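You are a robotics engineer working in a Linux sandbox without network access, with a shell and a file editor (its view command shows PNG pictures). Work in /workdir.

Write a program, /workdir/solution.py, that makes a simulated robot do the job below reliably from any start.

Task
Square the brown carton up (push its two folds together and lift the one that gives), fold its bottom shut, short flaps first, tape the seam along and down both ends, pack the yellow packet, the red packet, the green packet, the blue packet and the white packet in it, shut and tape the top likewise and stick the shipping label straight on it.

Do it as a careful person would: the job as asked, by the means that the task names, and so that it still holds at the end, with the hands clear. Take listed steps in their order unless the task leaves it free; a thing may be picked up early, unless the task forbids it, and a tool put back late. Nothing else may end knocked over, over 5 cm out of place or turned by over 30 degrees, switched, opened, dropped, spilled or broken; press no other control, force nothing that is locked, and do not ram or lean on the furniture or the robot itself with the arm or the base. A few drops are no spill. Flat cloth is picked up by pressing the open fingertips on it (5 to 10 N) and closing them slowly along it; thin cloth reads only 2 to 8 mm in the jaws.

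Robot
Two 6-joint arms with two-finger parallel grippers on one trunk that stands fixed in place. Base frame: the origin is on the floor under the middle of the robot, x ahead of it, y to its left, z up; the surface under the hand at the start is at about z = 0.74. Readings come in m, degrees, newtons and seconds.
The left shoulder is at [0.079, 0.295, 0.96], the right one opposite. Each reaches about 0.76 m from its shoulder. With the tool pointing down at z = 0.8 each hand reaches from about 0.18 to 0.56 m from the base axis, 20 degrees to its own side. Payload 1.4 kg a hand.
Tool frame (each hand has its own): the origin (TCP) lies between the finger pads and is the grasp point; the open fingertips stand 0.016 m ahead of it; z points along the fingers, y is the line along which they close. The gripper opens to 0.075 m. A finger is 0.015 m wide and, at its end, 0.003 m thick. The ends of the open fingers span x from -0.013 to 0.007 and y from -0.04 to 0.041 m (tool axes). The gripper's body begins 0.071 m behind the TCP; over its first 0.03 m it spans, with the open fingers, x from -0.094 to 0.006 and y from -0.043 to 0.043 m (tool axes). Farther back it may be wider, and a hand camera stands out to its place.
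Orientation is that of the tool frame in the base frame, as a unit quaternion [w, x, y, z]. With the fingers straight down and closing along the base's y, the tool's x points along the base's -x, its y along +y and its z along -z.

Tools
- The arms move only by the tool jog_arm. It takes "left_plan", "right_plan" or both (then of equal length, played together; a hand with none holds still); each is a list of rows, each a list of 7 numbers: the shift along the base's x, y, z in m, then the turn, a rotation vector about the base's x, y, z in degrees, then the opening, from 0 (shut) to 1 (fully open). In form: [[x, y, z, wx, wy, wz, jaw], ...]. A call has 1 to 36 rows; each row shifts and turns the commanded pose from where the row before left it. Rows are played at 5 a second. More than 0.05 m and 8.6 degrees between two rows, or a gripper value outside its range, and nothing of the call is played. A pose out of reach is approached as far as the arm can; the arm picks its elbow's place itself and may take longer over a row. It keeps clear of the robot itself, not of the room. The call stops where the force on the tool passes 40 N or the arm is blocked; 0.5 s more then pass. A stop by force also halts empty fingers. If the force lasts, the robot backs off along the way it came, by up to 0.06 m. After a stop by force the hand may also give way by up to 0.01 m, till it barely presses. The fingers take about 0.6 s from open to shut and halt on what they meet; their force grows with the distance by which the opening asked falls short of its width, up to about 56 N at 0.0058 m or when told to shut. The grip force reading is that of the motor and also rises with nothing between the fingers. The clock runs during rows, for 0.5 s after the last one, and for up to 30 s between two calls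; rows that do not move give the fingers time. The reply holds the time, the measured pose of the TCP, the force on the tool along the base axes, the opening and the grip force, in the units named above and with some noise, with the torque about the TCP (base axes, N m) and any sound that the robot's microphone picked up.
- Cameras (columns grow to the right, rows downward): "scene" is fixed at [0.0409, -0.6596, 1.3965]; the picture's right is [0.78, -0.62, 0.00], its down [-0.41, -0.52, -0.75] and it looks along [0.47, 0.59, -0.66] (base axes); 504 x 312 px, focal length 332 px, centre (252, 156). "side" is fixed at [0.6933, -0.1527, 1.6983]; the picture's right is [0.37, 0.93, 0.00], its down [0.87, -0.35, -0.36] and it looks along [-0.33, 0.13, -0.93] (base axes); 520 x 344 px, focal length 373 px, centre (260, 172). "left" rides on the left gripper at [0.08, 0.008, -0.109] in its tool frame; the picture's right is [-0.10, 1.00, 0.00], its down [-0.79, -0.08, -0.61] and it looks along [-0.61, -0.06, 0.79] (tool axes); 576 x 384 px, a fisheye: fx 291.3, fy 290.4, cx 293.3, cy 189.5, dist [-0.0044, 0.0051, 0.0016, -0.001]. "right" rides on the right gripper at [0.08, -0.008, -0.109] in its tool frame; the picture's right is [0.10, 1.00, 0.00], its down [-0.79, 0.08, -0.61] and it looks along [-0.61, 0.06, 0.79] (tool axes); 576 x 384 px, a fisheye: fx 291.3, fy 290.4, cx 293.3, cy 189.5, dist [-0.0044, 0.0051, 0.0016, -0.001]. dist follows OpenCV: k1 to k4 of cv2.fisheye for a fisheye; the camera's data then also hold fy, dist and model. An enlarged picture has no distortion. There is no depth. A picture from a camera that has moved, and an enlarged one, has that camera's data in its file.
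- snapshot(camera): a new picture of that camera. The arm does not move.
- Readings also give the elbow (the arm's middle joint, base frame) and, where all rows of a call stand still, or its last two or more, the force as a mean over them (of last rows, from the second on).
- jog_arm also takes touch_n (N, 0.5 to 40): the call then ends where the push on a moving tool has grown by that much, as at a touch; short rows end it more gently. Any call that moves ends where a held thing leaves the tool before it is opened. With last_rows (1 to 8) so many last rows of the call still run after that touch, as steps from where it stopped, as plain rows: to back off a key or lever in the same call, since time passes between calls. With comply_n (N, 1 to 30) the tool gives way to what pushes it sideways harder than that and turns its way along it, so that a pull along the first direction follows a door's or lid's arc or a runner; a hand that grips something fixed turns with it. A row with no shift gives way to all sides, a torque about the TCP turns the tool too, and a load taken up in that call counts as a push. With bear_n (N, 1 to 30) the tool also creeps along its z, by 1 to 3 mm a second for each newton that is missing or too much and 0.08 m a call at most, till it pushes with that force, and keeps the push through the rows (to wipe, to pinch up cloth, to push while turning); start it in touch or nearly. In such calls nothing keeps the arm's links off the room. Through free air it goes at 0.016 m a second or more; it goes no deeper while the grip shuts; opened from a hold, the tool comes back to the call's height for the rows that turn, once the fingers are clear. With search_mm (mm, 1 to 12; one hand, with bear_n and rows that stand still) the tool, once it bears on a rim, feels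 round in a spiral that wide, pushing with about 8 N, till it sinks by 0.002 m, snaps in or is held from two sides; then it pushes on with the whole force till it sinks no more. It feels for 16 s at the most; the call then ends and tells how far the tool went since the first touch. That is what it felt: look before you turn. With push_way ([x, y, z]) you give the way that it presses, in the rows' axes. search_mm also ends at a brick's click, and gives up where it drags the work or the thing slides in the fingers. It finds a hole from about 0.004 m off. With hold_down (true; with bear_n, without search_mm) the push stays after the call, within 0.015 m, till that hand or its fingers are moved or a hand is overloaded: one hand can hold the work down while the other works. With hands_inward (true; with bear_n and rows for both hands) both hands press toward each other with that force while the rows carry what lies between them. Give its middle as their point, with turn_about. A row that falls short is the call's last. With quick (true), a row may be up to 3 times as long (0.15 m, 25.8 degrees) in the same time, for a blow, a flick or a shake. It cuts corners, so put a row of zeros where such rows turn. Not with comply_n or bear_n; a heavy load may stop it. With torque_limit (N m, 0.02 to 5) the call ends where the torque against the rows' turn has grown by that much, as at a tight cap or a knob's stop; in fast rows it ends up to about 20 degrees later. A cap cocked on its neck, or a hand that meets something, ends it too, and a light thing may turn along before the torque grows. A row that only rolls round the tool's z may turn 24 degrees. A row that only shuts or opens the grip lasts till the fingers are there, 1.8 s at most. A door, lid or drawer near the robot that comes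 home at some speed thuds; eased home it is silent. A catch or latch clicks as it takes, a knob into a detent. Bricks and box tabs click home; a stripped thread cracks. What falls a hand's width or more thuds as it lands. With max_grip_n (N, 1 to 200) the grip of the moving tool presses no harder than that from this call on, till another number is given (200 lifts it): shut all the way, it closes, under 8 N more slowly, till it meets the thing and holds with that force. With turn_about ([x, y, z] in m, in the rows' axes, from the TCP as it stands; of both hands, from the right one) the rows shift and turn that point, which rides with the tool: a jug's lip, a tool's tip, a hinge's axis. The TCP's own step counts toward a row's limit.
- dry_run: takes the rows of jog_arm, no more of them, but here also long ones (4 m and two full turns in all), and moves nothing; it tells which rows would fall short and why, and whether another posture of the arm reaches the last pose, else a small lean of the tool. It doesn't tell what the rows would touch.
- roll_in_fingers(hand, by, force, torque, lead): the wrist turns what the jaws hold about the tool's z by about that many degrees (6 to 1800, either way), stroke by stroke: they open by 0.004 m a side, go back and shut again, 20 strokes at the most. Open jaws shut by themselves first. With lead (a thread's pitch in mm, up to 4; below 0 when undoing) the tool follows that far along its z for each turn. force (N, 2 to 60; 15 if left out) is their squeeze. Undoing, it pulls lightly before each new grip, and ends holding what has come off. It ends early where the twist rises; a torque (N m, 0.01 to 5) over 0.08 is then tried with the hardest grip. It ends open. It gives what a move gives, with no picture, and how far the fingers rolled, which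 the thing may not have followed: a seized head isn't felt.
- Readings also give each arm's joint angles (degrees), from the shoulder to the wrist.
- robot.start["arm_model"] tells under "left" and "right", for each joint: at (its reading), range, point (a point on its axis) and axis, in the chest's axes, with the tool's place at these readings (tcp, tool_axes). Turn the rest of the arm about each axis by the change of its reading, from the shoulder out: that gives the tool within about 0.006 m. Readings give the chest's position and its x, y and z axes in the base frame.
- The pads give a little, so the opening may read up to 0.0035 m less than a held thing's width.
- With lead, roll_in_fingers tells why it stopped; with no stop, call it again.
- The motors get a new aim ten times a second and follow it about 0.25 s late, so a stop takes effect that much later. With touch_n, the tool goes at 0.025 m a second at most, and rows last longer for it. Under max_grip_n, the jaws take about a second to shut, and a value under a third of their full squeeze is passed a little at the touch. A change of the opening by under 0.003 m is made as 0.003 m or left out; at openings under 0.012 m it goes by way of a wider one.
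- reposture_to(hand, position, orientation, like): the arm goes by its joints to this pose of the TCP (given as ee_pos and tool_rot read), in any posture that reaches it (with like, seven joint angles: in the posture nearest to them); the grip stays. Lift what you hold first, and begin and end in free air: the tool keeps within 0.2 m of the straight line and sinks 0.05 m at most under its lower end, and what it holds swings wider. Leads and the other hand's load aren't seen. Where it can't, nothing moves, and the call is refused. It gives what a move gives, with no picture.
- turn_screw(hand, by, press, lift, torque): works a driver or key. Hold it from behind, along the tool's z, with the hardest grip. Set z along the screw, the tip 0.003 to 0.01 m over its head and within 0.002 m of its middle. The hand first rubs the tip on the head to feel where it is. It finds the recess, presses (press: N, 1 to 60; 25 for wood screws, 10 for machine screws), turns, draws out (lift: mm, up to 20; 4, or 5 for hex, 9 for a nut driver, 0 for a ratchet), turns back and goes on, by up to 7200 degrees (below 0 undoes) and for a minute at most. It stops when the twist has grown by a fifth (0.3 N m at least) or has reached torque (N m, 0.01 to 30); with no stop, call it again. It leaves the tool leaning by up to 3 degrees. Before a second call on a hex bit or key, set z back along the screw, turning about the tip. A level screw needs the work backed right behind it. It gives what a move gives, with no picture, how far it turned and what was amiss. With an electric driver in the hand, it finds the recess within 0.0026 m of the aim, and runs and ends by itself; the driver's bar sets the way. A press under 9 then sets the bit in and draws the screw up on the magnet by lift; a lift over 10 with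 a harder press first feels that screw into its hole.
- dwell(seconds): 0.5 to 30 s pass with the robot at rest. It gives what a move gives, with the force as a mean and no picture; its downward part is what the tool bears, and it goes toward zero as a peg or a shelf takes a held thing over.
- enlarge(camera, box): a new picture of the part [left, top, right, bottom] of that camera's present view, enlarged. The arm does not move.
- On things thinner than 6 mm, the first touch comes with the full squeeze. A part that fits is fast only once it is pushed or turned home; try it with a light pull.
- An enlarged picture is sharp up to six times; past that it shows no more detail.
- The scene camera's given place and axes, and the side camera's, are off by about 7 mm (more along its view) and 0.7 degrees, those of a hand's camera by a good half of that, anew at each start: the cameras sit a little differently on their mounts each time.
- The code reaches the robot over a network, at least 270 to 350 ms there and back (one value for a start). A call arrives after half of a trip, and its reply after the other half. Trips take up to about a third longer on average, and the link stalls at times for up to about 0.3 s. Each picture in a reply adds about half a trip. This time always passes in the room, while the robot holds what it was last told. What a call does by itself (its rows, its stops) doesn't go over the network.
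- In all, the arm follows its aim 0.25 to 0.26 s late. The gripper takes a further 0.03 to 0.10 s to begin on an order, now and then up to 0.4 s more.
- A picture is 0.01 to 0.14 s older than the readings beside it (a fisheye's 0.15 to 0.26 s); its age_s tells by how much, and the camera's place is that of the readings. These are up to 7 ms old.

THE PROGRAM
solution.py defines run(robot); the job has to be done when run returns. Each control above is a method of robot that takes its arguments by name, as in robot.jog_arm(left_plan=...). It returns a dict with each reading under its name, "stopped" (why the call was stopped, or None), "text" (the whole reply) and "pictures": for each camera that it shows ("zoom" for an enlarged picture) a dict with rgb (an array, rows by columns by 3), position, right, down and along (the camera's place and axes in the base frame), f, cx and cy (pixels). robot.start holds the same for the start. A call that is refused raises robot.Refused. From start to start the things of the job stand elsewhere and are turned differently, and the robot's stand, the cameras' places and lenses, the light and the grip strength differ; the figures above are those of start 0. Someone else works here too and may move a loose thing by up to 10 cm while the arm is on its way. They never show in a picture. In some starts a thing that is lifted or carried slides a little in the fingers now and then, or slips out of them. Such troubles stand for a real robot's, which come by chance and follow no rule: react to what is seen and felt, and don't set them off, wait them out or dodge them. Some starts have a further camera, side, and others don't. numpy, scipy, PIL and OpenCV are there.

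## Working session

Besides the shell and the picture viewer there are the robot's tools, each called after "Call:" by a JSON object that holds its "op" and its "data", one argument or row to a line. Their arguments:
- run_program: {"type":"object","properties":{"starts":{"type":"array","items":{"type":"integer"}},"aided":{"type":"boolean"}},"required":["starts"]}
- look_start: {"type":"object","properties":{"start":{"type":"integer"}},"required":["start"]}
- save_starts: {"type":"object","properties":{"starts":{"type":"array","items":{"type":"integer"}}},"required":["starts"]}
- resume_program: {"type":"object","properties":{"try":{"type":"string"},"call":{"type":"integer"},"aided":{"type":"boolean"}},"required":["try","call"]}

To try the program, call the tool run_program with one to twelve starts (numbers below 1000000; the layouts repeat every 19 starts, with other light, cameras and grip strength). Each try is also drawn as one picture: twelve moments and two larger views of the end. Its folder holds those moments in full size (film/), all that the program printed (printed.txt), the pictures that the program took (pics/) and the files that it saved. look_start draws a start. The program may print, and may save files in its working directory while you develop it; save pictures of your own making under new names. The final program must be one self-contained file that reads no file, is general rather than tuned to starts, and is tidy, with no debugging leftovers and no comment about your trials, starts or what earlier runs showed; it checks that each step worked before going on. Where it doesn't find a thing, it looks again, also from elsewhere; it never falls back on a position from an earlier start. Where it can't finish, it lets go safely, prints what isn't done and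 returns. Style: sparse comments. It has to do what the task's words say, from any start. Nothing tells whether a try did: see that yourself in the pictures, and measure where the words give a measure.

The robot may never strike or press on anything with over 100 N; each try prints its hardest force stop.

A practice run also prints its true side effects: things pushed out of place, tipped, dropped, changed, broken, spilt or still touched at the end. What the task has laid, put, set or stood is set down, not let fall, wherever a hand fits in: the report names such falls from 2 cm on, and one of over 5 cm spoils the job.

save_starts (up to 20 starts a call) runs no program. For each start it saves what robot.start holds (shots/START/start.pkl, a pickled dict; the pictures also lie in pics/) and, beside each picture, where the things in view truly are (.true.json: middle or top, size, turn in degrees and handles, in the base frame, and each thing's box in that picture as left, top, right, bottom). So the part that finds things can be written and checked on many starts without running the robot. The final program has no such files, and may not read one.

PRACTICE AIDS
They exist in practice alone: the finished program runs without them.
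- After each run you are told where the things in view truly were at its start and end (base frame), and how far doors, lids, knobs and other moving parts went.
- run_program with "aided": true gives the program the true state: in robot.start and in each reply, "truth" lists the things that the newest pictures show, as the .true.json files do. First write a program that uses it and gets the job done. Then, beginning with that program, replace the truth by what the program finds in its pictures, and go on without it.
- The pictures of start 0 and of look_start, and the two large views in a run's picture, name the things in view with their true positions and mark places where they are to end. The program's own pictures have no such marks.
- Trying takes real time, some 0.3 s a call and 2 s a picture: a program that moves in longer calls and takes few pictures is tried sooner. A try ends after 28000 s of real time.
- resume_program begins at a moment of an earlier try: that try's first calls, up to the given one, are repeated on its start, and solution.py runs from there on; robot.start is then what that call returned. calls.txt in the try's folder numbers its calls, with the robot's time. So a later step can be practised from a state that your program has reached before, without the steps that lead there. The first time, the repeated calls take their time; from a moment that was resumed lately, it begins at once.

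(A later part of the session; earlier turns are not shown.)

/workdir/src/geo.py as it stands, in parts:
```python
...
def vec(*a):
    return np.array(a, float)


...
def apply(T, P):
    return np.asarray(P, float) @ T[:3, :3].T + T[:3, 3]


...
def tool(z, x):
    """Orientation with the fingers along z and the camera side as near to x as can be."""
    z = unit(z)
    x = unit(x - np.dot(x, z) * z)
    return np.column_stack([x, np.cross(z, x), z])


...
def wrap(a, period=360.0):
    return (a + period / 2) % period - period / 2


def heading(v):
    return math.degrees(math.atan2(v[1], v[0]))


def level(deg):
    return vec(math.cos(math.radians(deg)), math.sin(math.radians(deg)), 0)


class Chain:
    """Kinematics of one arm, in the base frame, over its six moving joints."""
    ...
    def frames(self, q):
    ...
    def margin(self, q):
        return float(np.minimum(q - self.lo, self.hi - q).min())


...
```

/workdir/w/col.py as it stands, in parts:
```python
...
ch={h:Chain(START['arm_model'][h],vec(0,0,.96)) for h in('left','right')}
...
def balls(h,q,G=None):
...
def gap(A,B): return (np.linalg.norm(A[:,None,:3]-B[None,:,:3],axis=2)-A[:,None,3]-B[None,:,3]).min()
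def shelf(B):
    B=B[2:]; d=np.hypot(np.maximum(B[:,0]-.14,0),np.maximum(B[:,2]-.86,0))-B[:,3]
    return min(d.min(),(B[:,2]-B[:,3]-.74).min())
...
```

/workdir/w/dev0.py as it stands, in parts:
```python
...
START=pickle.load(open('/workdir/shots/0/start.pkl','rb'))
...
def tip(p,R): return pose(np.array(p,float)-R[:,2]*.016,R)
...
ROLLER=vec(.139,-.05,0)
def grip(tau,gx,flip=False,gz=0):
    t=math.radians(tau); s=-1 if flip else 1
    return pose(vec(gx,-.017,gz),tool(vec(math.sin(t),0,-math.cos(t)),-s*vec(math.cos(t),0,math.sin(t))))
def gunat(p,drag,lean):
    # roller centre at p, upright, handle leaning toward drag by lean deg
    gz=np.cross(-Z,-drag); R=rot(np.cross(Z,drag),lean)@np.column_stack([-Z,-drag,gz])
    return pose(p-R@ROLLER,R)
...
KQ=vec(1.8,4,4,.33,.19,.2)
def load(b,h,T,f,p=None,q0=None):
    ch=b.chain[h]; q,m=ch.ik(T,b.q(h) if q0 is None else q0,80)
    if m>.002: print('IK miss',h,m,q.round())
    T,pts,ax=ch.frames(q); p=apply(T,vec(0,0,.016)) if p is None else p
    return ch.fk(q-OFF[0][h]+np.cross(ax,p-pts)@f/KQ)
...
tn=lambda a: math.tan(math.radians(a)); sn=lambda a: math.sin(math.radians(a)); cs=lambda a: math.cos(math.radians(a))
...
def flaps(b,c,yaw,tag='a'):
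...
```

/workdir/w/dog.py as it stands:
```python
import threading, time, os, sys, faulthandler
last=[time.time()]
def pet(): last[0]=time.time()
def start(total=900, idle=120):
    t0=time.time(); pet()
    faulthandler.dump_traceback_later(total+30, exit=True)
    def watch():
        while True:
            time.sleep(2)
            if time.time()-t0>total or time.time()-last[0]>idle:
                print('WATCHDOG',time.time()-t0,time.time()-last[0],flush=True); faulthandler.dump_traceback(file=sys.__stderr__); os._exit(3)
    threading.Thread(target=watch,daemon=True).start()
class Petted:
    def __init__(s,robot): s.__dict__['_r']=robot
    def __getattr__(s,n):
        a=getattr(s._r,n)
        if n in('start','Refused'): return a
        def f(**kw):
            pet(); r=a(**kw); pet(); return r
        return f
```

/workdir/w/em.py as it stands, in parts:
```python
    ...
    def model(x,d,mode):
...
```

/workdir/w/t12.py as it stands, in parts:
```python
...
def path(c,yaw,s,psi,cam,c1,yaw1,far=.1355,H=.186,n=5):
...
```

View /workdir/w/a.png

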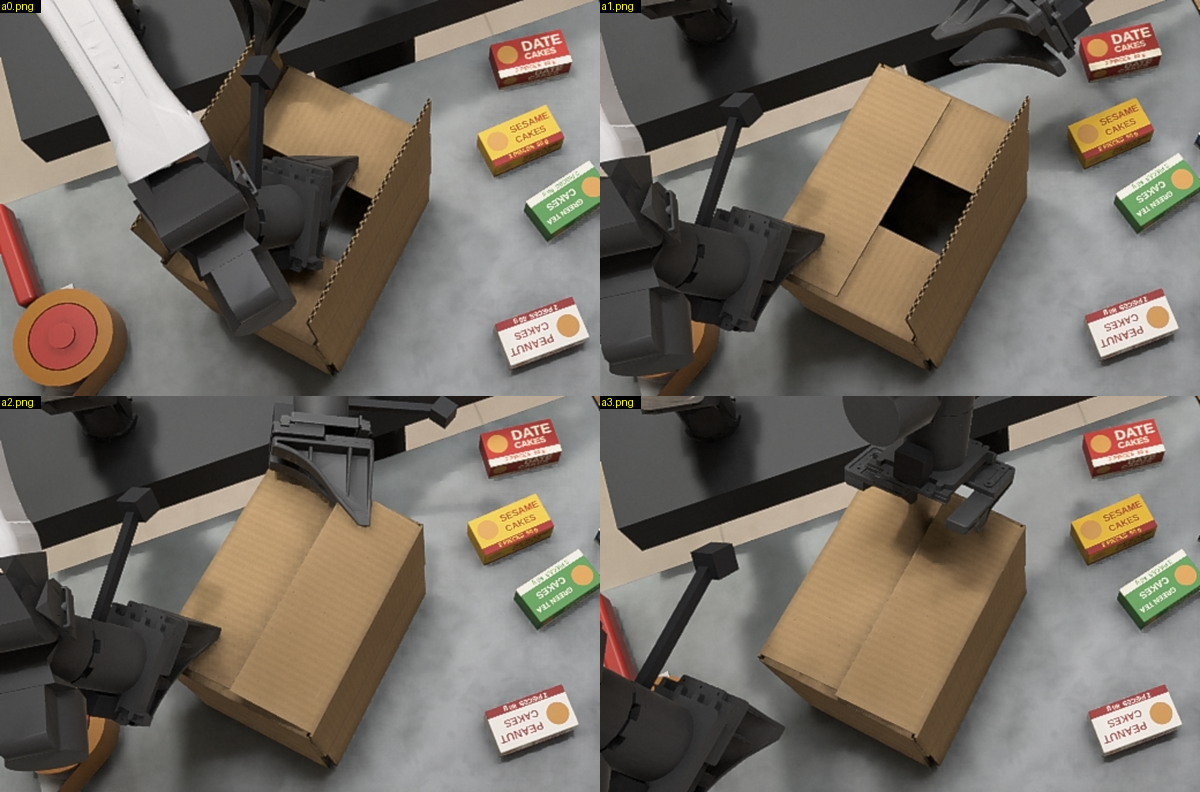

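```bash
cd /workdir
tail -3 runs/054_start0/calls.txt; cat w/t9.py; cat w/t7.py
```

```text
155 281.2 s enlarge
156 281.8 s snapshot
157 282.3 s snapshot
from t8 import *
def ld(h,q,pf):
    T,pts,ax=ch[h].frames(q); return q+sum(np.cross(ax,p-pts)@f for p,f in pf)/KQ
def rights(c,u,H,tau,l2):
    g=grip(tau,-.042,True,-.007); K=[(.136,-.05,0,0,0),(.136,.012,0,0,0),(.06,.012,10,0,0),(-.06,.012,30,0,0),(-.11,.012,l2,1,7),(-.136,.012,l2,0,0),(-.136,-.01,l2,-6,0),(-.136,-.05,l2,-6,0)]
    P=[gunat(vec(*c,H)+u*a+Z*z,-u,l) for a,z,l,_,_ in K]; q,m=ch['right'].ik(P[0]@g,vec(-20,-15,140,-25,60,0),60); mg=99; Bs=[]
    for G,k in zip(P,K):
        q,m=ch['right'].ik(G@g,q,40); qc=ld('right',q,[(apply(G,ROLLER),-u*k[3]-Z*k[4]),(G[:3,3],Z*4.7)]); mg=min(mg,ch['right'].margin(qc) if m<.001 else -99); Bs.append(balls('right',qc,G))
    return mg,Bs,q
def bestleft(c,u,H,B):
    def f(x,o=False):
        T=lpose(c,u,H,x*[.001,.001,1,1,1]); q,m=ch['left'].ik(T,vec(50,50,45,60,80,-20),25); qc=ld('left',q,[(T[:3,3],-Z*12)]); L=balls('left',q); g=gp(balls('left',qc),B)
        if o: return g,q
        return -g[0]*1000+m*5000+max(0,8-ch['left'].margin(q))*5+max(0,abs(x[0])-105)+max(0,abs(x[1])-65)+max(0,H-.002-(L[-11:,2]-L[-11:,3]).min())*3000
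    r=min((minimize(f,np.array(x,float),method='Nelder-Mead',options=dict(maxfev=300,initial_simplex=np.array(x)+np.vstack([np.zeros(5),np.diag([30,30,12,12,30])]))) for x in([0,-50,25,10,70],[-30,-50,30,0,100],[-30,50,30,0,0])),key=lambda r:r.fun)
    return r.x,f(r.x,True)
for H,c,hd in((.929,(.404,-.217),96),(.929,(.40,-.25),92),(.929,(.40,-.17),96),(.929,(.43,-.2),96),(.843,(.43,-.18),96),(.843,(.46,-.15),96),(.843,(.46,-.15),105)):
    u=-level(hd)
    for tau,l2 in itertools.product((0,8),(80,92)):
        mg,Bs,q=rights(c,u,H,tau,l2)
        if mg<3: print(H,c,tau,l2,'-',q.round()); continue
        x,(g,ql)=bestleft(c,u,H,np.vstack(Bs[-4:]))
        print(H,c,hd,tau,l2,'m%d sh%d'%(mg,1000*min(shelf(B) for B in Bs)),'gap%d'%(g[0]*1000),g[1:],x.round(),ql.round(),flush=True)
from col import *
import itertools
rng=np.random.default_rng(0)
def vfk(c,Q):
    n=len(Q); R=np.tile(np.eye(3),(n,1,1)); t=np.zeros((n,3))
    for i in range(6):
        p=R@c.point[i]+t; R=R@Rotation.from_rotvec(np.radians(Q[:,i]-c.at[i])[:,None]*c.axis[i]).as_matrix(); t=p-R@c.point[i]
    return R@c.home[:3,:3], R@c.home[:3,3]+t
LIB={}
for H in(.929,.843):
    Q=rng.uniform([15,10,15,-30,35,-110],[80,80,120,82,145,110],(600000,6)); R,p=vfk(ch['left'],Q); tp=p+R[:,:,2]*.016
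    k=(abs(tp[:,2]-H)<.004)&(R[:,2,2]<-.55)&(tp[:,1]<.05)&(tp[:,0]>.22)&(tp[:,0]<.6)
    Q,tp,R=Q[k],tp[k],R[k]; B=np.array([balls('left',q) for q in Q]); k=(B[:,-11:,2]-B[:,-11:,3]).min(1)>H-.004
    LIB[H]=Q[k],tp[k],R[k],B[k].astype(np.float32); print(k.sum())
for H in(.929,.843):
 print('H',H)
 Q,tp,R,LB=LIB[H]
 for hd in (85,100,115,130,145,160):
  for y in (-.10,-.15,-.20,-.255) if H<.9 else (-.15,-.2,-.255):
   s=''
   for x in(.36,.40,.44,.48):
      c=(x,y); u=-level(hd); v=np.cross(Z,u); d=tp-vec(x,y,0); k=np.where((abs(d@u)<.11)&(abs(d@v)<.075)&((abs(d@v)>.04)|(d@u>-.05)))[0]; best=None
      for tau,l2 in itertools.product((-10,5,20),(48,70,90)):
        g=grip(tau,-.045,True); K=[(.136,-.05,0),(.136,.012,0),(.06,.012,10),(-.06,.012,30),(-.12,.012,l2),(-.136,-.02,l2),(-.136,-.05,l2)]
        P=[gunat(vec(*c,H)+u*a+Z*z,-u,l) for a,z,l in K]; q,m=ch['right'].ik(P[0]@g,vec(-20,-15,140,-25,60,0),60); mg=99; Bs=[]
        for G in P:
            q,m=ch['right'].ik(G@g,q,40); mg=min(mg,ch['right'].margin(q) if m<.001 else -99)
            if mg<7: break
            Bs.append(balls('right',q,G))
        if mg<7 or not len(k): continue
        sh=min(shelf(B) for B in Bs); B=np.vstack(Bs[-3:]).astype(np.float32); B=B[B[:,1]>-.25]; k=k[:500]
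        gp=(np.linalg.norm(LB[k][:,:,None,:3]-B[None,None,:,:3],axis=3)-LB[k][:,:,None,3]-B[None,None,:,3]).min((1,2)); i=np.argsort(gp)[-min(3,len(k))]; sc=min(gp[i],sh+.02)
        if best is None or sc>best[0]: best=(sc,'g%3d s%2d m%2d t%3d l%d a%4d w%3d'%(gp[i]*1000,sh*1000,mg,tau,l2,d[k[i]]@u*1000,d[k[i]]@v*1000))
      s+=' | '+(best[1] if best else '-').ljust(32)
   print('%3d %5.2f'%(hd,y),s,flush=True)
```

```bash
cd /workdir/w; sed -n 1,12p t8.py; cat > t13.py <<'E'
from col import *
import itertools
def ld(h,q,pf):
    T,pts,ax=ch[h].frames(q); return q+sum(np.cross(ax,p-pts)@f for p,f in pf)/KQ
def rights(c,u,H,tau,l2):
    g=grip(tau,-.042,True,-.007); K=[(.17,-.05,0,0,0),(.136,-.05,0,6,0),(.136,.012,0,0,0),(.116,.012,0,0,7),(.03,.012,10,0,7),(-.06,.012,30,0,7),(-.11,.012,l2,1,7),(-.136,.012,l2,0,0),(-.136,-.01,l2,-6,0),(-.136,-.06,l2,-6,0),(-.145,-.06,l2-20,0,0)]
    P=[gunat(vec(*c,H)+u*a+Z*z,-u,l) for a,z,l,_,_ in K]; q,m=ch['right'].ik(P[0]@g,vec(-20,-15,140,-25,60,0),60); mg=99; Bs=[]; Q=[]
    for G,k in zip(P,K):
        q,m=ch['right'].ik(G@g,q,40); qc=ld('right',q,[(apply(G,ROLLER),-u*k[3]-Z*k[4]),(G[:3,3],Z*4.7)]); mg=min(mg,ch['right'].margin(qc) if m<.001 else -99); Bs.append(balls('right',qc,G)); Q.append(qc.round().astype(int))
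    return mg,Bs,Q
def left(c,u,H,a,w,t,fw,roll):
    v=np.cross(Z,u); T=tip(vec(*c,H)+u*a+v*w,rot(Z,roll)@tool(-Z+u*tn(t)+v*tn(fw),-u)); q,m=ch['left'].ik(T,vec(50,40,60,50,90,0),40)
    return ch['left'].margin(q) if m<.001 else -m*1000,balls('left',ld('left',q,[(T[:3,3],-Z*12)])),q
if __name__=='__main__':
 for H in(.929,.843):
  for c,yaw in(((.36,-.12),-47),((.36,-.17),-47),((.36,-.21),-47),((.36,-.245),-50),((.39,-.17),-47)):
    u=level(yaw)
    for tau in(5,15):
      mg,Bs,Q=rights(c,u,H,tau,48); B=np.vstack(Bs[-5:]); res=[]
      for a,w,t,fw in itertools.product((-.03,.03),(.06,),(15,30),(-25,-10,5)):
        m,L,q=left(c,u,H,a,w,t,fw,0); res.append((round(gap(L,B)*1000) if m>5 else -99,round(m),a,w,t,fw))
      res.sort(reverse=True)
      print(H,c,tau,'m%d sh%d tr%d'%(mg,1000*min(shelf(B) for B in Bs),1000*min((np.hypot(B[2:,0],B[2:,1])-B[2:,3]).min() for B in Bs)),res[:2],Q[1],Q[-2])
E
python3 t13.py
```

```text
from col import *
from scipy.optimize import minimize
import itertools
NAMES=['base']*2+['upper']*7+['fore']*7+['l4']*3+['j5']*3+['hand%d'%i for i in range(12)]+['gun%d'%i for i in range(9)]
def gp(A,B):
    D=np.linalg.norm(A[:,None,:3]-B[None,:,:3],axis=2)-A[:,None,3]-B[None,:,3]; i,j=np.unravel_index(D.argmin(),D.shape); return D.min(),NAMES[i]+str(i),NAMES[j%43]+'/'+str(j//43)
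def rights(c,u,H,tau,l2):
    g=grip(tau,-.042,True,-.007); K=[(.136,-.05,0),(.136,.012,0),(.06,.012,10),(-.06,.012,30),(-.11,.012,l2),(-.136,-.02,l2),(-.136,-.05,l2)]
    P=[gunat(vec(*c,H)+u*a+Z*z,-u,l) for a,z,l in K]; q,m=ch['right'].ik(P[0]@g,vec(-20,-15,140,-25,60,0),60); mg=99; Bs=[]
    for G in P:
        q,m=ch['right'].ik(G@g,q,40); mg=min(mg,ch['right'].margin(q) if m<.001 else -99); Bs.append(balls('right',q,G))
    return mg,Bs,q
0.929 (0.36, -0.12) 5 m28 sh57 tr8 [(28, 13, -0.03, 0.06, 15, -25), (27, 33, 0.03, 0.06, 30, -25)] [ -8  -5 130 -27  32   0] [ 91   0 144 -47 149 -51]
0.929 (0.36, -0.12) 15 m21 sh57 tr3 [(28, 13, -0.03, 0.06, 15, -25), (27, 33, 0.03, 0.06, 30, -25)] [ -6  -5 120   0  35 -11] [ 92   1 133 -22 157 -38]
0.929 (0.36, -0.17) 5 m21 sh57 tr38 [(24, 41, -0.03, 0.06, 30, -25), (4, 22, 0.03, 0.06, 30, -10)] [-17  -2 127 -23  23  -3] [ 92 -12 154 -46 149 -51]
0.929 (0.36, -0.17) 15 m20 sh57 tr13 [(24, 41, -0.03, 0.06, 30, -25), (4, 22, 0.03, 0.06, 30, -10)] [-15  -2 116   6  27 -17] [ 93 -11 143 -20 158 -38]
0.929 (0.36, -0.21) 5 m13 sh57 tr72 [(24, 37, -0.03, 0.06, 30, -25), (2, 36, -0.03, 0.06, 30, -10)] [-24   1 123 -19  17  -6] [ 93 -23 161 -41 150 -50]
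0.929 (0.36, -0.21) 15 m18 sh57 tr42 [(24, 37, -0.03, 0.06, 30, -25), (2, 36, -0.03, 0.06, 30, -10)] [-22   1 111  14  21 -24] [ 93 -21 150 -16 158 -37]
0.929 (0.36, -0.245) 5 m10 sh57 tr88 [(2, 12, -0.03, 0.06, 30, -10), (-99, -1, -0.03, 0.06, 30, -25)] [-30   2 122 -16  13  -8] [ 91 -30 164 -37 151 -50]
0.929 (0.36, -0.245) 15 m16 sh57 tr61 [(2, 12, -0.03, 0.06, 30, -10), (-99, -1, -0.03, 0.06, 30, -25)] [-28   3 109  19  18 -28] [ 92 -27 153 -12 159 -36]
0.929 (0.39, -0.17) 5 m20 sh57 tr59 [(24, 35, -0.03, 0.06, 30, -25), (1, 38, -0.03, 0.06, 30, -10)] [-16   4 121 -24  25  -2] [ 85 -11 154 -48 142 -52]
0.929 (0.39, -0.17) 15 m25 sh57 tr42 [(24, 35, -0.03, 0.06, 30, -25), (1, 38, -0.03, 0.06, 30, -10)] [-14   4 110   5  28 -16] [ 86 -11 144 -25 151 -42]
0.843 (0.36, -0.12) 5 m14 sh15 tr8 [(28, 32, -0.03, 0.06, 15, -25), (26, 52, 0.03, 0.06, 30, -25)] [ -8   7 141 -50  32   0] [ 91  21 150 -74 149 -51]
0.843 (0.36, -0.12) 15 m21 sh26 tr4 [(28, 32, -0.03, 0.06, 15, -25), (26, 52, 0.03, 0.06, 30, -25)] [ -6   3 133 -22  35 -11] [ 92  16 142 -45 157 -38]
0.843 (0.36, -0.17) 5 m7 sh15 tr37 [(41, 26, -0.03, 0.06, 15, -25), (26, 45, 0.03, 0.06, 30, -25)] [-17   9 138 -46  23  -3] [ 92  15 161 -79 149 -51]
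0.843 (0.36, -0.17) 15 m16 sh26 tr12 [(41, 26, -0.03, 0.06, 15, -25), (26, 45, 0.03, 0.06, 30, -25)] [-15   5 130 -14  27 -17] [ 93   7 153 -48 158 -38]
0.843 (0.36, -0.21) 5 m-99 sh15 tr72 [(26, 12, 0.03, 0.06, 30, -25), (24, 55, -0.03, 0.06, 30, -25)] [-24  12 134 -41  17  -6] [ 93  10 171 -83 150 -50]
0.843 (0.36, -0.21) 15 m9 sh26 tr41 [(26, 12, 0.03, 0.06, 30, -25), (24, 55, -0.03, 0.06, 30, -25)] [-22   7 125  -6  21 -24] [ 93  -1 162 -48 158 -37]
0.843 (0.36, -0.245) 5 m-99 sh15 tr87 [(24, 46, -0.03, 0.06, 30, -25), (2, 47, -0.03, 0.06, 30, -10)] [-30  12 133 -38  13  -8] [ 91   7 175 -85 151 -50]
0.843 (0.36, -0.245) 15 m7 sh26 tr60 [(24, 46, -0.03, 0.06, 30, -25), (2, 47, -0.03, 0.06, 30, -10)] [-28   8 123  -1  18 -28] [ 92  -6 166 -46 159 -36]
0.843 (0.39, -0.17) 5 m6 sh26 tr58 [(26, 22, 0.03, 0.06, 30, -25), (24, 53, -0.03, 0.06, 30, -25)] [-16  15 132 -45  25  -2] [ 85  15 161 -81 142 -52]
0.843 (0.39, -0.17) 15 m17 sh26 tr42 [(26, 22, 0.03, 0.06, 30, -25), (24, 53, -0.03, 0.06, 30, -25)] [-14  10 123 -15  28 -16] [ 86   8 154 -53 151 -42]
```

```bash
cd /workdir/w; cat > t14.py <<'E'
from t13 import *
import os
rng=np.random.default_rng(0)
def vfk(c,Q):
    n=len(Q); R=np.tile(np.eye(3),(n,1,1)); t=np.zeros((n,3))
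    for i in range(6):
        p=R@c.point[i]+t; R=R@Rotation.from_rotvec(np.radians(Q[:,i]-c.at[i])[:,None]*c.axis[i]).as_matrix(); t=p-R@c.point[i]
    return R@c.home[:3,:3], R@c.home[:3,3]+t
if not os.path.exists('lib.pkl'):
  LIB={}
  for H in(.929,.843):
    Q=rng.uniform([15,10,15,-30,35,-110],[80,80,120,82,145,110],(600000,6)); R,p=vfk(ch['left'],Q); tp=p+R[:,:,2]*.016
    k=(abs(tp[:,2]-H)<.004)&(R[:,2,2]<-.75)&(tp[:,1]<.05)&(tp[:,0]>.22)&(tp[:,0]<.6)
    Q,tp,R=Q[k],tp[k],R[k]; B=np.array([balls('left',ld('left',q,[(t,-Z*10)])) for q,t in zip(Q,tp)]); k=(B[:,-11:,2]-B[:,-11:,3]).min(1)>H-.02
    LIB[H]=Q[k],tp[k],R[k],B[k].astype(np.float32); print(k.sum())
  pickle.dump(LIB,open('lib.pkl','wb'))
LIB=pickle.load(open('lib.pkl','rb'))
for H in(.929,.843):
 print('H',H); Q,tp,R,LB=LIB[H]
 for yaw in(-35,-42,-49,-56):
  for y in(-.13,-.17,-.21,-.245):
   s=''
   for x in(.36,.39,.42):
      c=(x,y); u=level(yaw); v=np.cross(Z,u); d=tp-vec(x,y,0); k=np.where((abs(d@u)<.105)&(abs(d@v)<.07)&((abs(d@v)>.04)|(d@u>-.04)))[0][:400]; best=None
      for tau in(5,15):
        mg,Bs,_=rights(c,u,H,tau,48)
        if mg<7 or not len(k): continue
        tr=min((np.hypot(B[2:,0],B[2:,1])-B[2:,3]).min() for B in Bs)-.025; B=np.vstack(Bs[-5:]).astype(np.float32); B=B[B[:,1]>-.25]
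        gp=(np.linalg.norm(LB[k][:,:,None,:3]-B[None,None,:,:3],axis=3)-LB[k][:,:,None,3]-B[None,None,:,3]).min((1,2)); i=np.argsort(gp)[-min(2,len(k))]; sc=min(gp[i]-.02,tr,mg*.002); r=R[k[i]]
        if best is None or sc>best[0]: best=(sc,'g%3d p%3d m%2d t%2d a%4d w%3d z(%3d,%3d) x%4d'%(gp[i]*1000,tr*1000,mg,tau,d[k[i]]@u*1000,d[k[i]]@v*1000,np.degrees(np.arcsin(r[:,2]@u)),np.degrees(np.arcsin(r[:,2]@v)),wrap(heading(r[:,0])-heading(-u))))
      s+=' | '+(best[1] if best else '-').ljust(46)
   print('%3d %5.2f'%(yaw,y),s,flush=True)
E
python3 t14.py
```

```text
856
1142
H 0.929
-35 -0.13  | g 52 p 12 m16 t 5 a  27 w 48 z( 12,-30) x -59  | g 34 p 41 m15 t 5 a  58 w 60 z( 19,-22) x -97  | g 27 p 63 m16 t 5 a -74 w 65 z( 12,-34) x  30 
-35 -0.17  | g 65 p 19 m 9 t 5 a  -3 w 49 z( 12,-35) x -12  | g 40 p 46 m17 t15 a -39 w 66 z(  8,-38) x -49  | g 26 p 75 m 9 t 5 a   4 w 27 z( 22,-30) x -37 
-35 -0.21  | g 19 p 35 m12 t15 a -77 w 69 z(  5,-26) x -23  | g 36 p 60 m13 t15 a -31 w 59 z( 22,-32) x   1  | g 11 p 86 m13 t15 a -75 w 48 z( 12,-35) x -12 
-35 -0.24  | g  0 p 61 m 9 t15 a -18 w 62 z( 24,-15) x  22  | g-14 p 81 m10 t15 a -43 w 45 z( 24,-15) x  22  | g-26 p104 m10 t15 a -91 w 55 z( 29, -9) x  20 
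-42 -0.13  | g 32 p -1 m23 t 5 a  21 w 52 z( 15,-28) x -52  | g 24 p 20 m23 t 5 a -20 w 31 z( 12,-36) x -42  | g 15 p 46 m23 t 5 a  -6 w 62 z( 19,-29) x -80 
-42 -0.17  | g 47 p 30 m15 t 5 a  45 w 67 z( 25,-27) x -30  | g 26 p 48 m15 t 5 a -46 w 60 z( 12,-36) x -42  | g 13 p 69 m16 t 5 a   1 w 27 z( 25,-27) x -30 
-42 -0.21  | g 10 p 38 m 9 t 5 a  14 w 46 z( 24, -1) x  74  | g 23 p 66 m 9 t 5 a -38 w 55 z( 26,-28) x   8  | g -3 p 95 m 9 t 5 a -91 w 60 z( 16,-25) x  38 
-42 -0.24  | g-10 p 53 m12 t15 a -64 w 44 z(  7,-38) x -77  | g-16 p 78 m13 t15 a -64 w 55 z( 22,-16) x  32  | g  5 p103 m14 t15 a -84 w 60 z( 26,-28) x   8 
-49 -0.13  | g 18 p-12 m28 t 5 a  -4 w 51 z( 17,-34) x -35  | g  0 p 17 m29 t 5 a   3 w 40 z( 22, -9) x  75  | g-11 p 46 m31 t 5 a  22 w 68 z( 23,  3) x  93 
-49 -0.17  | g 19 p  7 m22 t 5 a -27 w 41 z( 21,-24) x  -7  | g 11 p 31 m23 t 5 a -53 w 54 z( 17,-34) x -35  | g -9 p 57 m24 t 5 a  -2 w 27 z( 29,-23) x -23 
-49 -0.21  | g 12 p 40 m15 t 5 a -74 w 46 z( 16,-26) x  17  | g 10 p 57 m15 t 5 a -44 w 49 z( 30,-25) x  15  | g -6 p 79 m16 t 5 a-103 w 58 z( 17,-34) x -35 
-49 -0.24  | g-16 p 61 m10 t 5 a -42 w 66 z( 22,-18) x -70  | g-17 p 85 m10 t 5 a -36 w 48 z( 24,  1) x  81  | g-47 p103 m10 t 5 a -93 w 66 z( 28, 21) x 107 
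-56 -0.13  | g -5 p  3 m24 t 5 a -86 w 54 z( 19,-19) x  12  | g-22 p 29 m29 t 5 a -72 w 40 z( 24,-29) x -22  | g-23 p 56 m34 t 5 a -74 w 67 z( 31,-20) x  58 
-56 -0.17  | g -4 p  4 m24 t 5 a   0 w 46 z( 33,-20) x  22  | g-16 p 34 m29 t 5 a -41 w 53 z( 22,-22) x -38  | g-28 p 63 m30 t 5 a -82 w 67 z( 40,  0) x  44 
-56 -0.21  | g 17 p 22 m21 t 5 a -33 w 69 z( 33,-20) x  22  | g -1 p 47 m22 t 5 a -70 w 43 z( 24,-28) x   8  | g-28 p 74 m24 t 5 a -91 w 50 z( 22,-22) x -38 
-56 -0.24  | g-22 p 47 m15 t 5 a -49 w 60 z( 24,-15) x -63  | g  0 p 68 m16 t 5 a -79 w 63 z( 33,-20) x  22  | g-50 p 91 m17 t 5 a -86 w-47 z( 28, 12) x -24 
H 0.843
-35 -0.13  | g 81 p  0 m12 t15 a 103 w 67 z( 28,-21) x  -2  | g 64 p 17 m13 t15 a  16 w 54 z( 13,-36) x -39  | g 52 p 41 m14 t15 a  76 w 59 z( 25, -7) x  72 
-35 -0.17  | -                                              | -                                              | -                                             
-35 -0.21  | -                                              | -                                              | -                                             
-35 -0.24  | -                                              | -                                              | -                                             
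-42 -0.13  | g 51 p -1 m 9 t 5 a  33 w 38 z( 14,-37) x -65  | g 42 p 19 m 7 t 5 a  14 w 54 z( 19,-30) x -25  | g 27 p 31 m21 t15 a  -8 w 69 z( 16,-13) x   5 
-42 -0.17  | g 50 p  1 m12 t15 a  29 w 46 z( 19,-30) x -57  | g 31 p 23 m12 t15 a  17 w 22 z( 20,-26) x -35  | g 33 p 48 m14 t15 a  23 w 69 z( 31,-17) x   4 
-42 -0.21  | -                                              | -                                              | -                                             
-42 -0.24  | -                                              | -                                              | -                                             
-49 -0.13  | g 21 p-12 m14 t 5 a -15 w 39 z(  0,-19) x 112  | g 12 p 16 m13 t 5 a -71 w 53 z(  4,-25) x  16  | g  1 p 46 m12 t 5 a  -8 w 59 z( 22,-25) x -67 
-49 -0.17  | g 39 p  7 m 9 t 5 a -45 w 65 z(  0,-19) x 112  | g 13 p 30 m 8 t 5 a  -5 w 66 z( 22,-18) x -41  | g 10 p 57 m 7 t 5 a -42 w 59 z( 23,-27) x -18 
-49 -0.21  | g 30 p 10 m11 t15 a  15 w 59 z( 32,-18) x -14  | g 15 p 35 m12 t15 a  15 w 20 z( 29,-25) x -17  | g -7 p 61 m14 t15 a -53 w 63 z( 25, -3) x   9 
-49 -0.24  | -                                              | g 10 p 59 m 7 t15 a -61 w 53 z( 25,-27) x  14  | g-15 p 83 m 7 t15 a -30 w 20 z( 29,-25) x -17 
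-56 -0.13  | g -1 p  3 m20 t 5 a -56 w 60 z( 14,-26) x  32  | g -6 p 29 m18 t 5 a -97 w 49 z( 18,-21) x  33  | g-15 p 56 m18 t 5 a -15 w 57 z( 25,-22) x -60 
-56 -0.17  | g  6 p  4 m15 t 5 a -10 w 67 z( 22,-32) x -51  | g -2 p 34 m13 t 5 a -32 w 63 z( 23,-18) x -37  | g -9 p 63 m13 t 5 a -49 w 53 z( 26,-23) x -11 
-56 -0.21  | g  8 p 21 m 8 t 5 a   0 w 16 z( 17,-17) x  82  | g  0 p 47 m 9 t 5 a -59 w 64 z( 22,-32) x -51  | g-20 p 74 m 8 t 5 a -63 w 63 z( 24,-16) x -34 
-56 -0.24  | g -9 p 23 m11 t15 a -29 w 35 z( 17,-17) x  82  | g  0 p 51 m12 t15 a -51 w 68 z( 26,-20) x -21  | g-28 p 77 m14 t15 a-104 w 54 z( 20,-11) x  48 
```

```bash
cd /workdir/w; python3 - <<'E'
from col import *
np.set_printoptions(precision=4,suppress=True)
for n in (0,5):
  S=pickle.load(open(f'../shots/{n}/start.pkl','rb'))
  for h in('left','right'):
    c=Chain(S['arm_model'][h],np.array(S['chest position'])); T,P,A=c.frames(vec(0,0,90,0,90,0)); print(n,h,S['chest position']); print(np.c_[P,A]); print(T[:3])
print(S['arm_model']['left'])
E
```

```text
0 left [0.0001, 0.0001, 0.96]
[[ 0.0601  0.3001  0.9191  0.      0.     -1.    ]
 [ 0.0801  0.3001  0.96   -0.      1.      0.    ]
 [ 0.0801  0.3001  1.224  -0.      1.      0.    ]
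 [ 0.3251  0.3001  1.284  -0.      1.     -0.    ]
 [ 0.3991  0.3001  1.3235 -0.     -0.      1.    ]
 [ 0.4344  0.3001  1.284  -1.     -0.     -0.    ]]
[[ 0.     -0.      1.      0.5655]
 [-0.0001  1.      0.      0.3001]
 [-1.     -0.0001  0.      1.24  ]]
0 right [0.0001, 0.0001, 0.96]
[[ 0.0601 -0.2999  0.9191  0.      0.      1.    ]
 [ 0.0801 -0.2999  0.96    0.      1.      0.    ]
 [ 0.0801 -0.2999  1.224   0.      1.     -0.    ]
 [ 0.3251 -0.2999  1.284   0.      1.     -0.    ]
 [ 0.3991 -0.2999  1.3236 -0.0001  0.     -1.    ]
 [ 0.4344 -0.2999  1.284   1.      0.     -0.    ]]
[[-0.     -0.      1.      0.5653]
 [-0.      1.      0.     -0.2999]
 [-1.     -0.     -0.      1.24  ]]
5 left [0.0, -0.0002, 0.9598]
[[ 0.06    0.2998  0.9189  0.      0.     -1.    ]
 [ 0.08    0.2998  0.9598 -0.0001  1.      0.    ]
 [ 0.08    0.2997  1.2238 -0.0001  1.     -0.    ]
 [ 0.325   0.2998  1.2838 -0.0001  1.      0.    ]
 [ 0.399   0.2999  1.3234  0.0001  0.      1.    ]
 [ 0.4343  0.2998  1.2838 -1.     -0.      0.0001]]
[[-0.0001 -0.0001  1.      0.5653]
 [ 0.0001  1.      0.0001  0.2998]
 [-1.      0.0001 -0.0001  1.2398]]
5 right [0.0, -0.0002, 0.9598]
[[ 0.06   -0.3002  0.9189  0.      0.      1.    ]
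 [ 0.08   -0.3002  0.9598  0.      1.      0.    ]
 [ 0.08   -0.3002  1.2238  0.      1.     -0.    ]
 [ 0.325  -0.3002  1.2837  0.      1.      0.    ]
 [ 0.3989 -0.3003  1.3233 -0.0002  0.     -1.    ]
 [ 0.4343 -0.3002  1.2837  1.     -0.0001 -0.0001]]
[[-0.0001  0.0001  1.      0.5653]
 [-0.0001  1.     -0.0001 -0.3002]
 [-1.     -0.0001 -0.0001  1.2398]]
{'at': [-28.63, 5.52, 0.0, 104.72, 70.3, 90.41, -28.15], 'range': [[-148.0, 173.0], [-88.0, 118.0], [0.0, 0.0], [2.0, 175.0], [-88.0, 88.0], [2.0, 178.0], [-118.0, 118.0]], 'point': [[0.06, 0.3, -0.0409], [0.0776, 0.3096, 0.0], [0.0776, 0.3096, 0.0], [0.0999, 0.3217, 0.2628], [0.3198, 0.4418, 0.2343], [0.3539, 0.4605, 0.1599], [0.3188, 0.4416, 0.125]], 'axis': [[0.0, 0.0, -1.0], [-0.4792, 0.8777, 0.0], [0.0, 0.0, 0.0], [-0.4792, 0.8777, 0.0], [-0.4792, 0.8777, 0.0], [0.8777, 0.4792, -0.0095], [0.0118, -0.0017, 0.9999]], 'slides': [False, False, False, False, False, False, False], 'tcp': [0.2733, 0.4414, -0.0055], 'tool_axes': [[-0.9999, -0.0083, 0.0118], [-0.0083, 1.0, 0.0018], [-0.0118, 0.0017, -0.9999]]}
```

```bash
cd /workdir; cat > src/arm.py <<'E'
from geo import *

UPPER, FORE, RISE, WRIST = 0.264, 0.245, 0.06, 0.074
TCP_FROM_WRIST = vec(0.044, 0, 0.1664)
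STIFFNESS = vec(1.8, 4, 4, 0.33, 0.19, 0.2)
HAND_BALLS = np.array([
    [0, 0, 0.008, 0.008], [-0.008, 0, -0.01, 0.016], [-0.02, 0, -0.035, 0.03],
    [-0.02, 0.025, -0.07, 0.03], [-0.02, -0.025, -0.07, 0.03], [-0.07, 0.025, -0.07, 0.028],
    [-0.07, -0.025, -0.07, 0.028], [-0.044, 0, -0.11, 0.033], [-0.044, 0, -0.145, 0.036],
    [0.02, 0, -0.12, 0.01], [0.05, 0, -0.12, 0.01], [0.085, 0, -0.12, 0.017]])


def dot(a, b):
    return np.sum(a * b, -1)


class Arm:
    """Kinematics of one arm; poses and joint sets may be stacked."""
    USED = [0, 1, 3, 4, 5, 6]

    def __init__(self, side, model, chest):
        self.s = 1 if side == 'right' else -1
        self.lo, self.hi = np.array(model['range'])[self.USED].T
        self.base = np.array(model['point'][0]) * (1, 1, 0) + chest

    def frames(self, q):
        """Tool pose, a point on each joint and each joint's axis."""
        a = np.radians(np.asarray(q, float))[..., None]
        s, turn = self.s, self.s * a[..., 0, :]
        out, side = X * np.cos(turn) + Y * np.sin(turn), Y * np.cos(turn) - X * np.sin(turn)

        def ahead(pitch):
            return out * np.cos(pitch) - Z * np.sin(pitch)

        p1 = a[..., 1, :] - np.pi / 2
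        p2 = p1 + a[..., 2, :]
        p3 = p2 + a[..., 3, :]
        shoulder = self.base + 0.02 * out
        elbow = shoulder + UPPER * ahead(p1)
        knuckle = elbow + FORE * ahead(p2) + RISE * ahead(p2 - np.pi / 2)
        wrist = knuckle + WRIST * ahead(p3)
        x0 = ahead(p3 + np.pi / 2)
        z = ahead(p3) * np.sin(a[..., 4, :]) + s * side * np.cos(a[..., 4, :])
        x = x0 * np.cos(a[..., 5, :]) + s * np.cross(z, x0) * np.sin(a[..., 5, :])
        T = np.zeros(out.shape[:-1] + (4, 4))
        T[..., :3, :3] = np.stack([x, np.cross(z, x), z], -1)
        T[..., :3, 3] = wrist + T[..., :3, :3] @ TCP_FROM_WRIST
        T[..., 3, 3] = 1
        pts = np.stack([self.base + 0 * out, shoulder, elbow, knuckle, wrist, wrist], -2)
        return T, pts, np.stack([s * Z + 0 * out, side, side, side, s * x0, s * z], -2)

    def fk(self, q):
        return self.frames(q)[0]

    def ik(self, T):
        """Joint angles for T, and the degrees left to the nearest limit (below 0: out of reach)."""
        T = np.asarray(T)
        x, z = T[..., :3, 0], T[..., :3, 2]
        w = T[..., :3, 3] - T[..., :3, :3] @ TCP_FROM_WRIST - self.base
        turn = np.arctan2(w[..., 1], w[..., 0])
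        out = X * np.cos(turn)[..., None] + Y * np.sin(turn)[..., None]
        pitch = np.arctan2(-z[..., 2], dot(z, out))
        x0 = -out * np.sin(pitch)[..., None] - Z * np.cos(pitch)[..., None]
        r = dot(w, out) - 0.02 - WRIST * np.cos(pitch)
        h = w[..., 2] + WRIST * np.sin(pitch)
        fore, kink = math.hypot(FORE, RISE), math.atan2(RISE, FORE)
        c = (r * r + h * h - UPPER ** 2 - fore ** 2) / (2 * UPPER * fore)
        bend = np.arccos(np.clip(c, -1, 1))
        j2 = np.arctan2(r, h) - np.arctan2(fore * np.sin(bend), UPPER + fore * np.cos(bend))
        j3 = bend + kink
        q = np.degrees(np.stack([
            self.s * turn, j2, j3, wrap(pitch - j2 - j3 + np.pi / 2, 2 * np.pi),
            np.arccos(np.clip(self.s * dot(z, np.cross(Z, out)), -1, 1)),
            self.s * np.arctan2(dot(np.cross(x0, x), z), dot(x0, x))], -1))
        return q, np.minimum(self.margin(q), (0.97 - c) * 150)

    def margin(self, q):
        return np.minimum(q - self.lo, self.hi - q).min(-1)

    def give(self, q, point, force):
        """How far (degrees) the command has to lead q to exert this force at this point."""
        _, pts, axes = self.frames(q)
        lever = np.asarray(point)[..., None, :] - pts
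        return dot(np.cross(axes, lever), np.asarray(force)[..., None, :]) / STIFFNESS

    def balls(self, q):
        """Spheres (x, y, z, radius) that cover the arm; the hand's come last."""
        T, p, axes = self.frames(q)
        parts = []
        for a, b, radius, n in ((p[..., 1, :], p[..., 2, :], 0.042, 6), (p[..., 2, :], p[..., 3, :], 0.04, 7),
                                (p[..., 4, :] - 0.04 * axes[..., 4, :], p[..., 4, :] + 0.04 * axes[..., 4, :], 0.037, 3)):
            line = a[..., None, :] + np.linspace(0, 1, n)[:, None] * (b - a)[..., None, :]
            parts.append(np.concatenate([line, np.full(line.shape[:-1] + (1,), radius)], -1))
        return np.concatenate(parts + [carried(T, HAND_BALLS)], -2)


def carried(T, balls):
    p = balls[:, :3] @ np.swapaxes(T[..., :3, :3], -1, -2) + T[..., None, :3, 3]
    return np.concatenate([p, np.broadcast_to(balls[:, 3:], p.shape[:-1] + (1,))], -1)


def gap(A, B):
    d = np.linalg.norm(A[..., :, None, :3] - B[..., None, :, :3], axis=-1)
    return (d - A[..., :, None, 3] - B[..., None, :, 3]).min((-1, -2))


def trunk_gap(B):
    """Clearance from the trunk's pole and from the shelf that the arms stand on."""
    pole = np.hypot(B[..., 0], B[..., 1]) - 0.025
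    shelf = np.hypot(np.maximum(B[..., 0] - 0.14, 0), np.maximum(B[..., 2] - 0.86, 0))
    return (np.minimum(pole, shelf) - B[..., 3]).min(-1)
E
cd w; cat > t15.py <<'E'
import col
from dev0 import *
from arm import *
A={h:Arm(h,START['arm_model'][h],np.array(START['chest position'])) for h in('left','right')}
if __name__=='__main__':
  rng=np.random.default_rng(0)
  for h in A:
    Q=rng.uniform([-80,-20,40,-80,10,-110],[80,70,160,80,170,110],(200,6)); T,P,ax=A[h].frames(Q); q,m=A[h].ik(T)
    print(np.abs(q-Q).max(1).round(2).max(),max(np.abs(col.ch[h].fk(x)-t).max() for x,t in zip(Q,T)),max(np.abs(col.ch[h].frames(x)[2]-t).max() for x,t in zip(Q,ax)),A[h].balls(Q).shape,A[h].balls(Q[0]).shape)
E
python3 t15.py
```

```text
180.0 0.00020056117002426044 7.808848057432038e-05 (200, 28, 4) (28, 4)
0.0 0.00030287419344532385 5.377223232640692e-05 (200, 28, 4) (28, 4)
```

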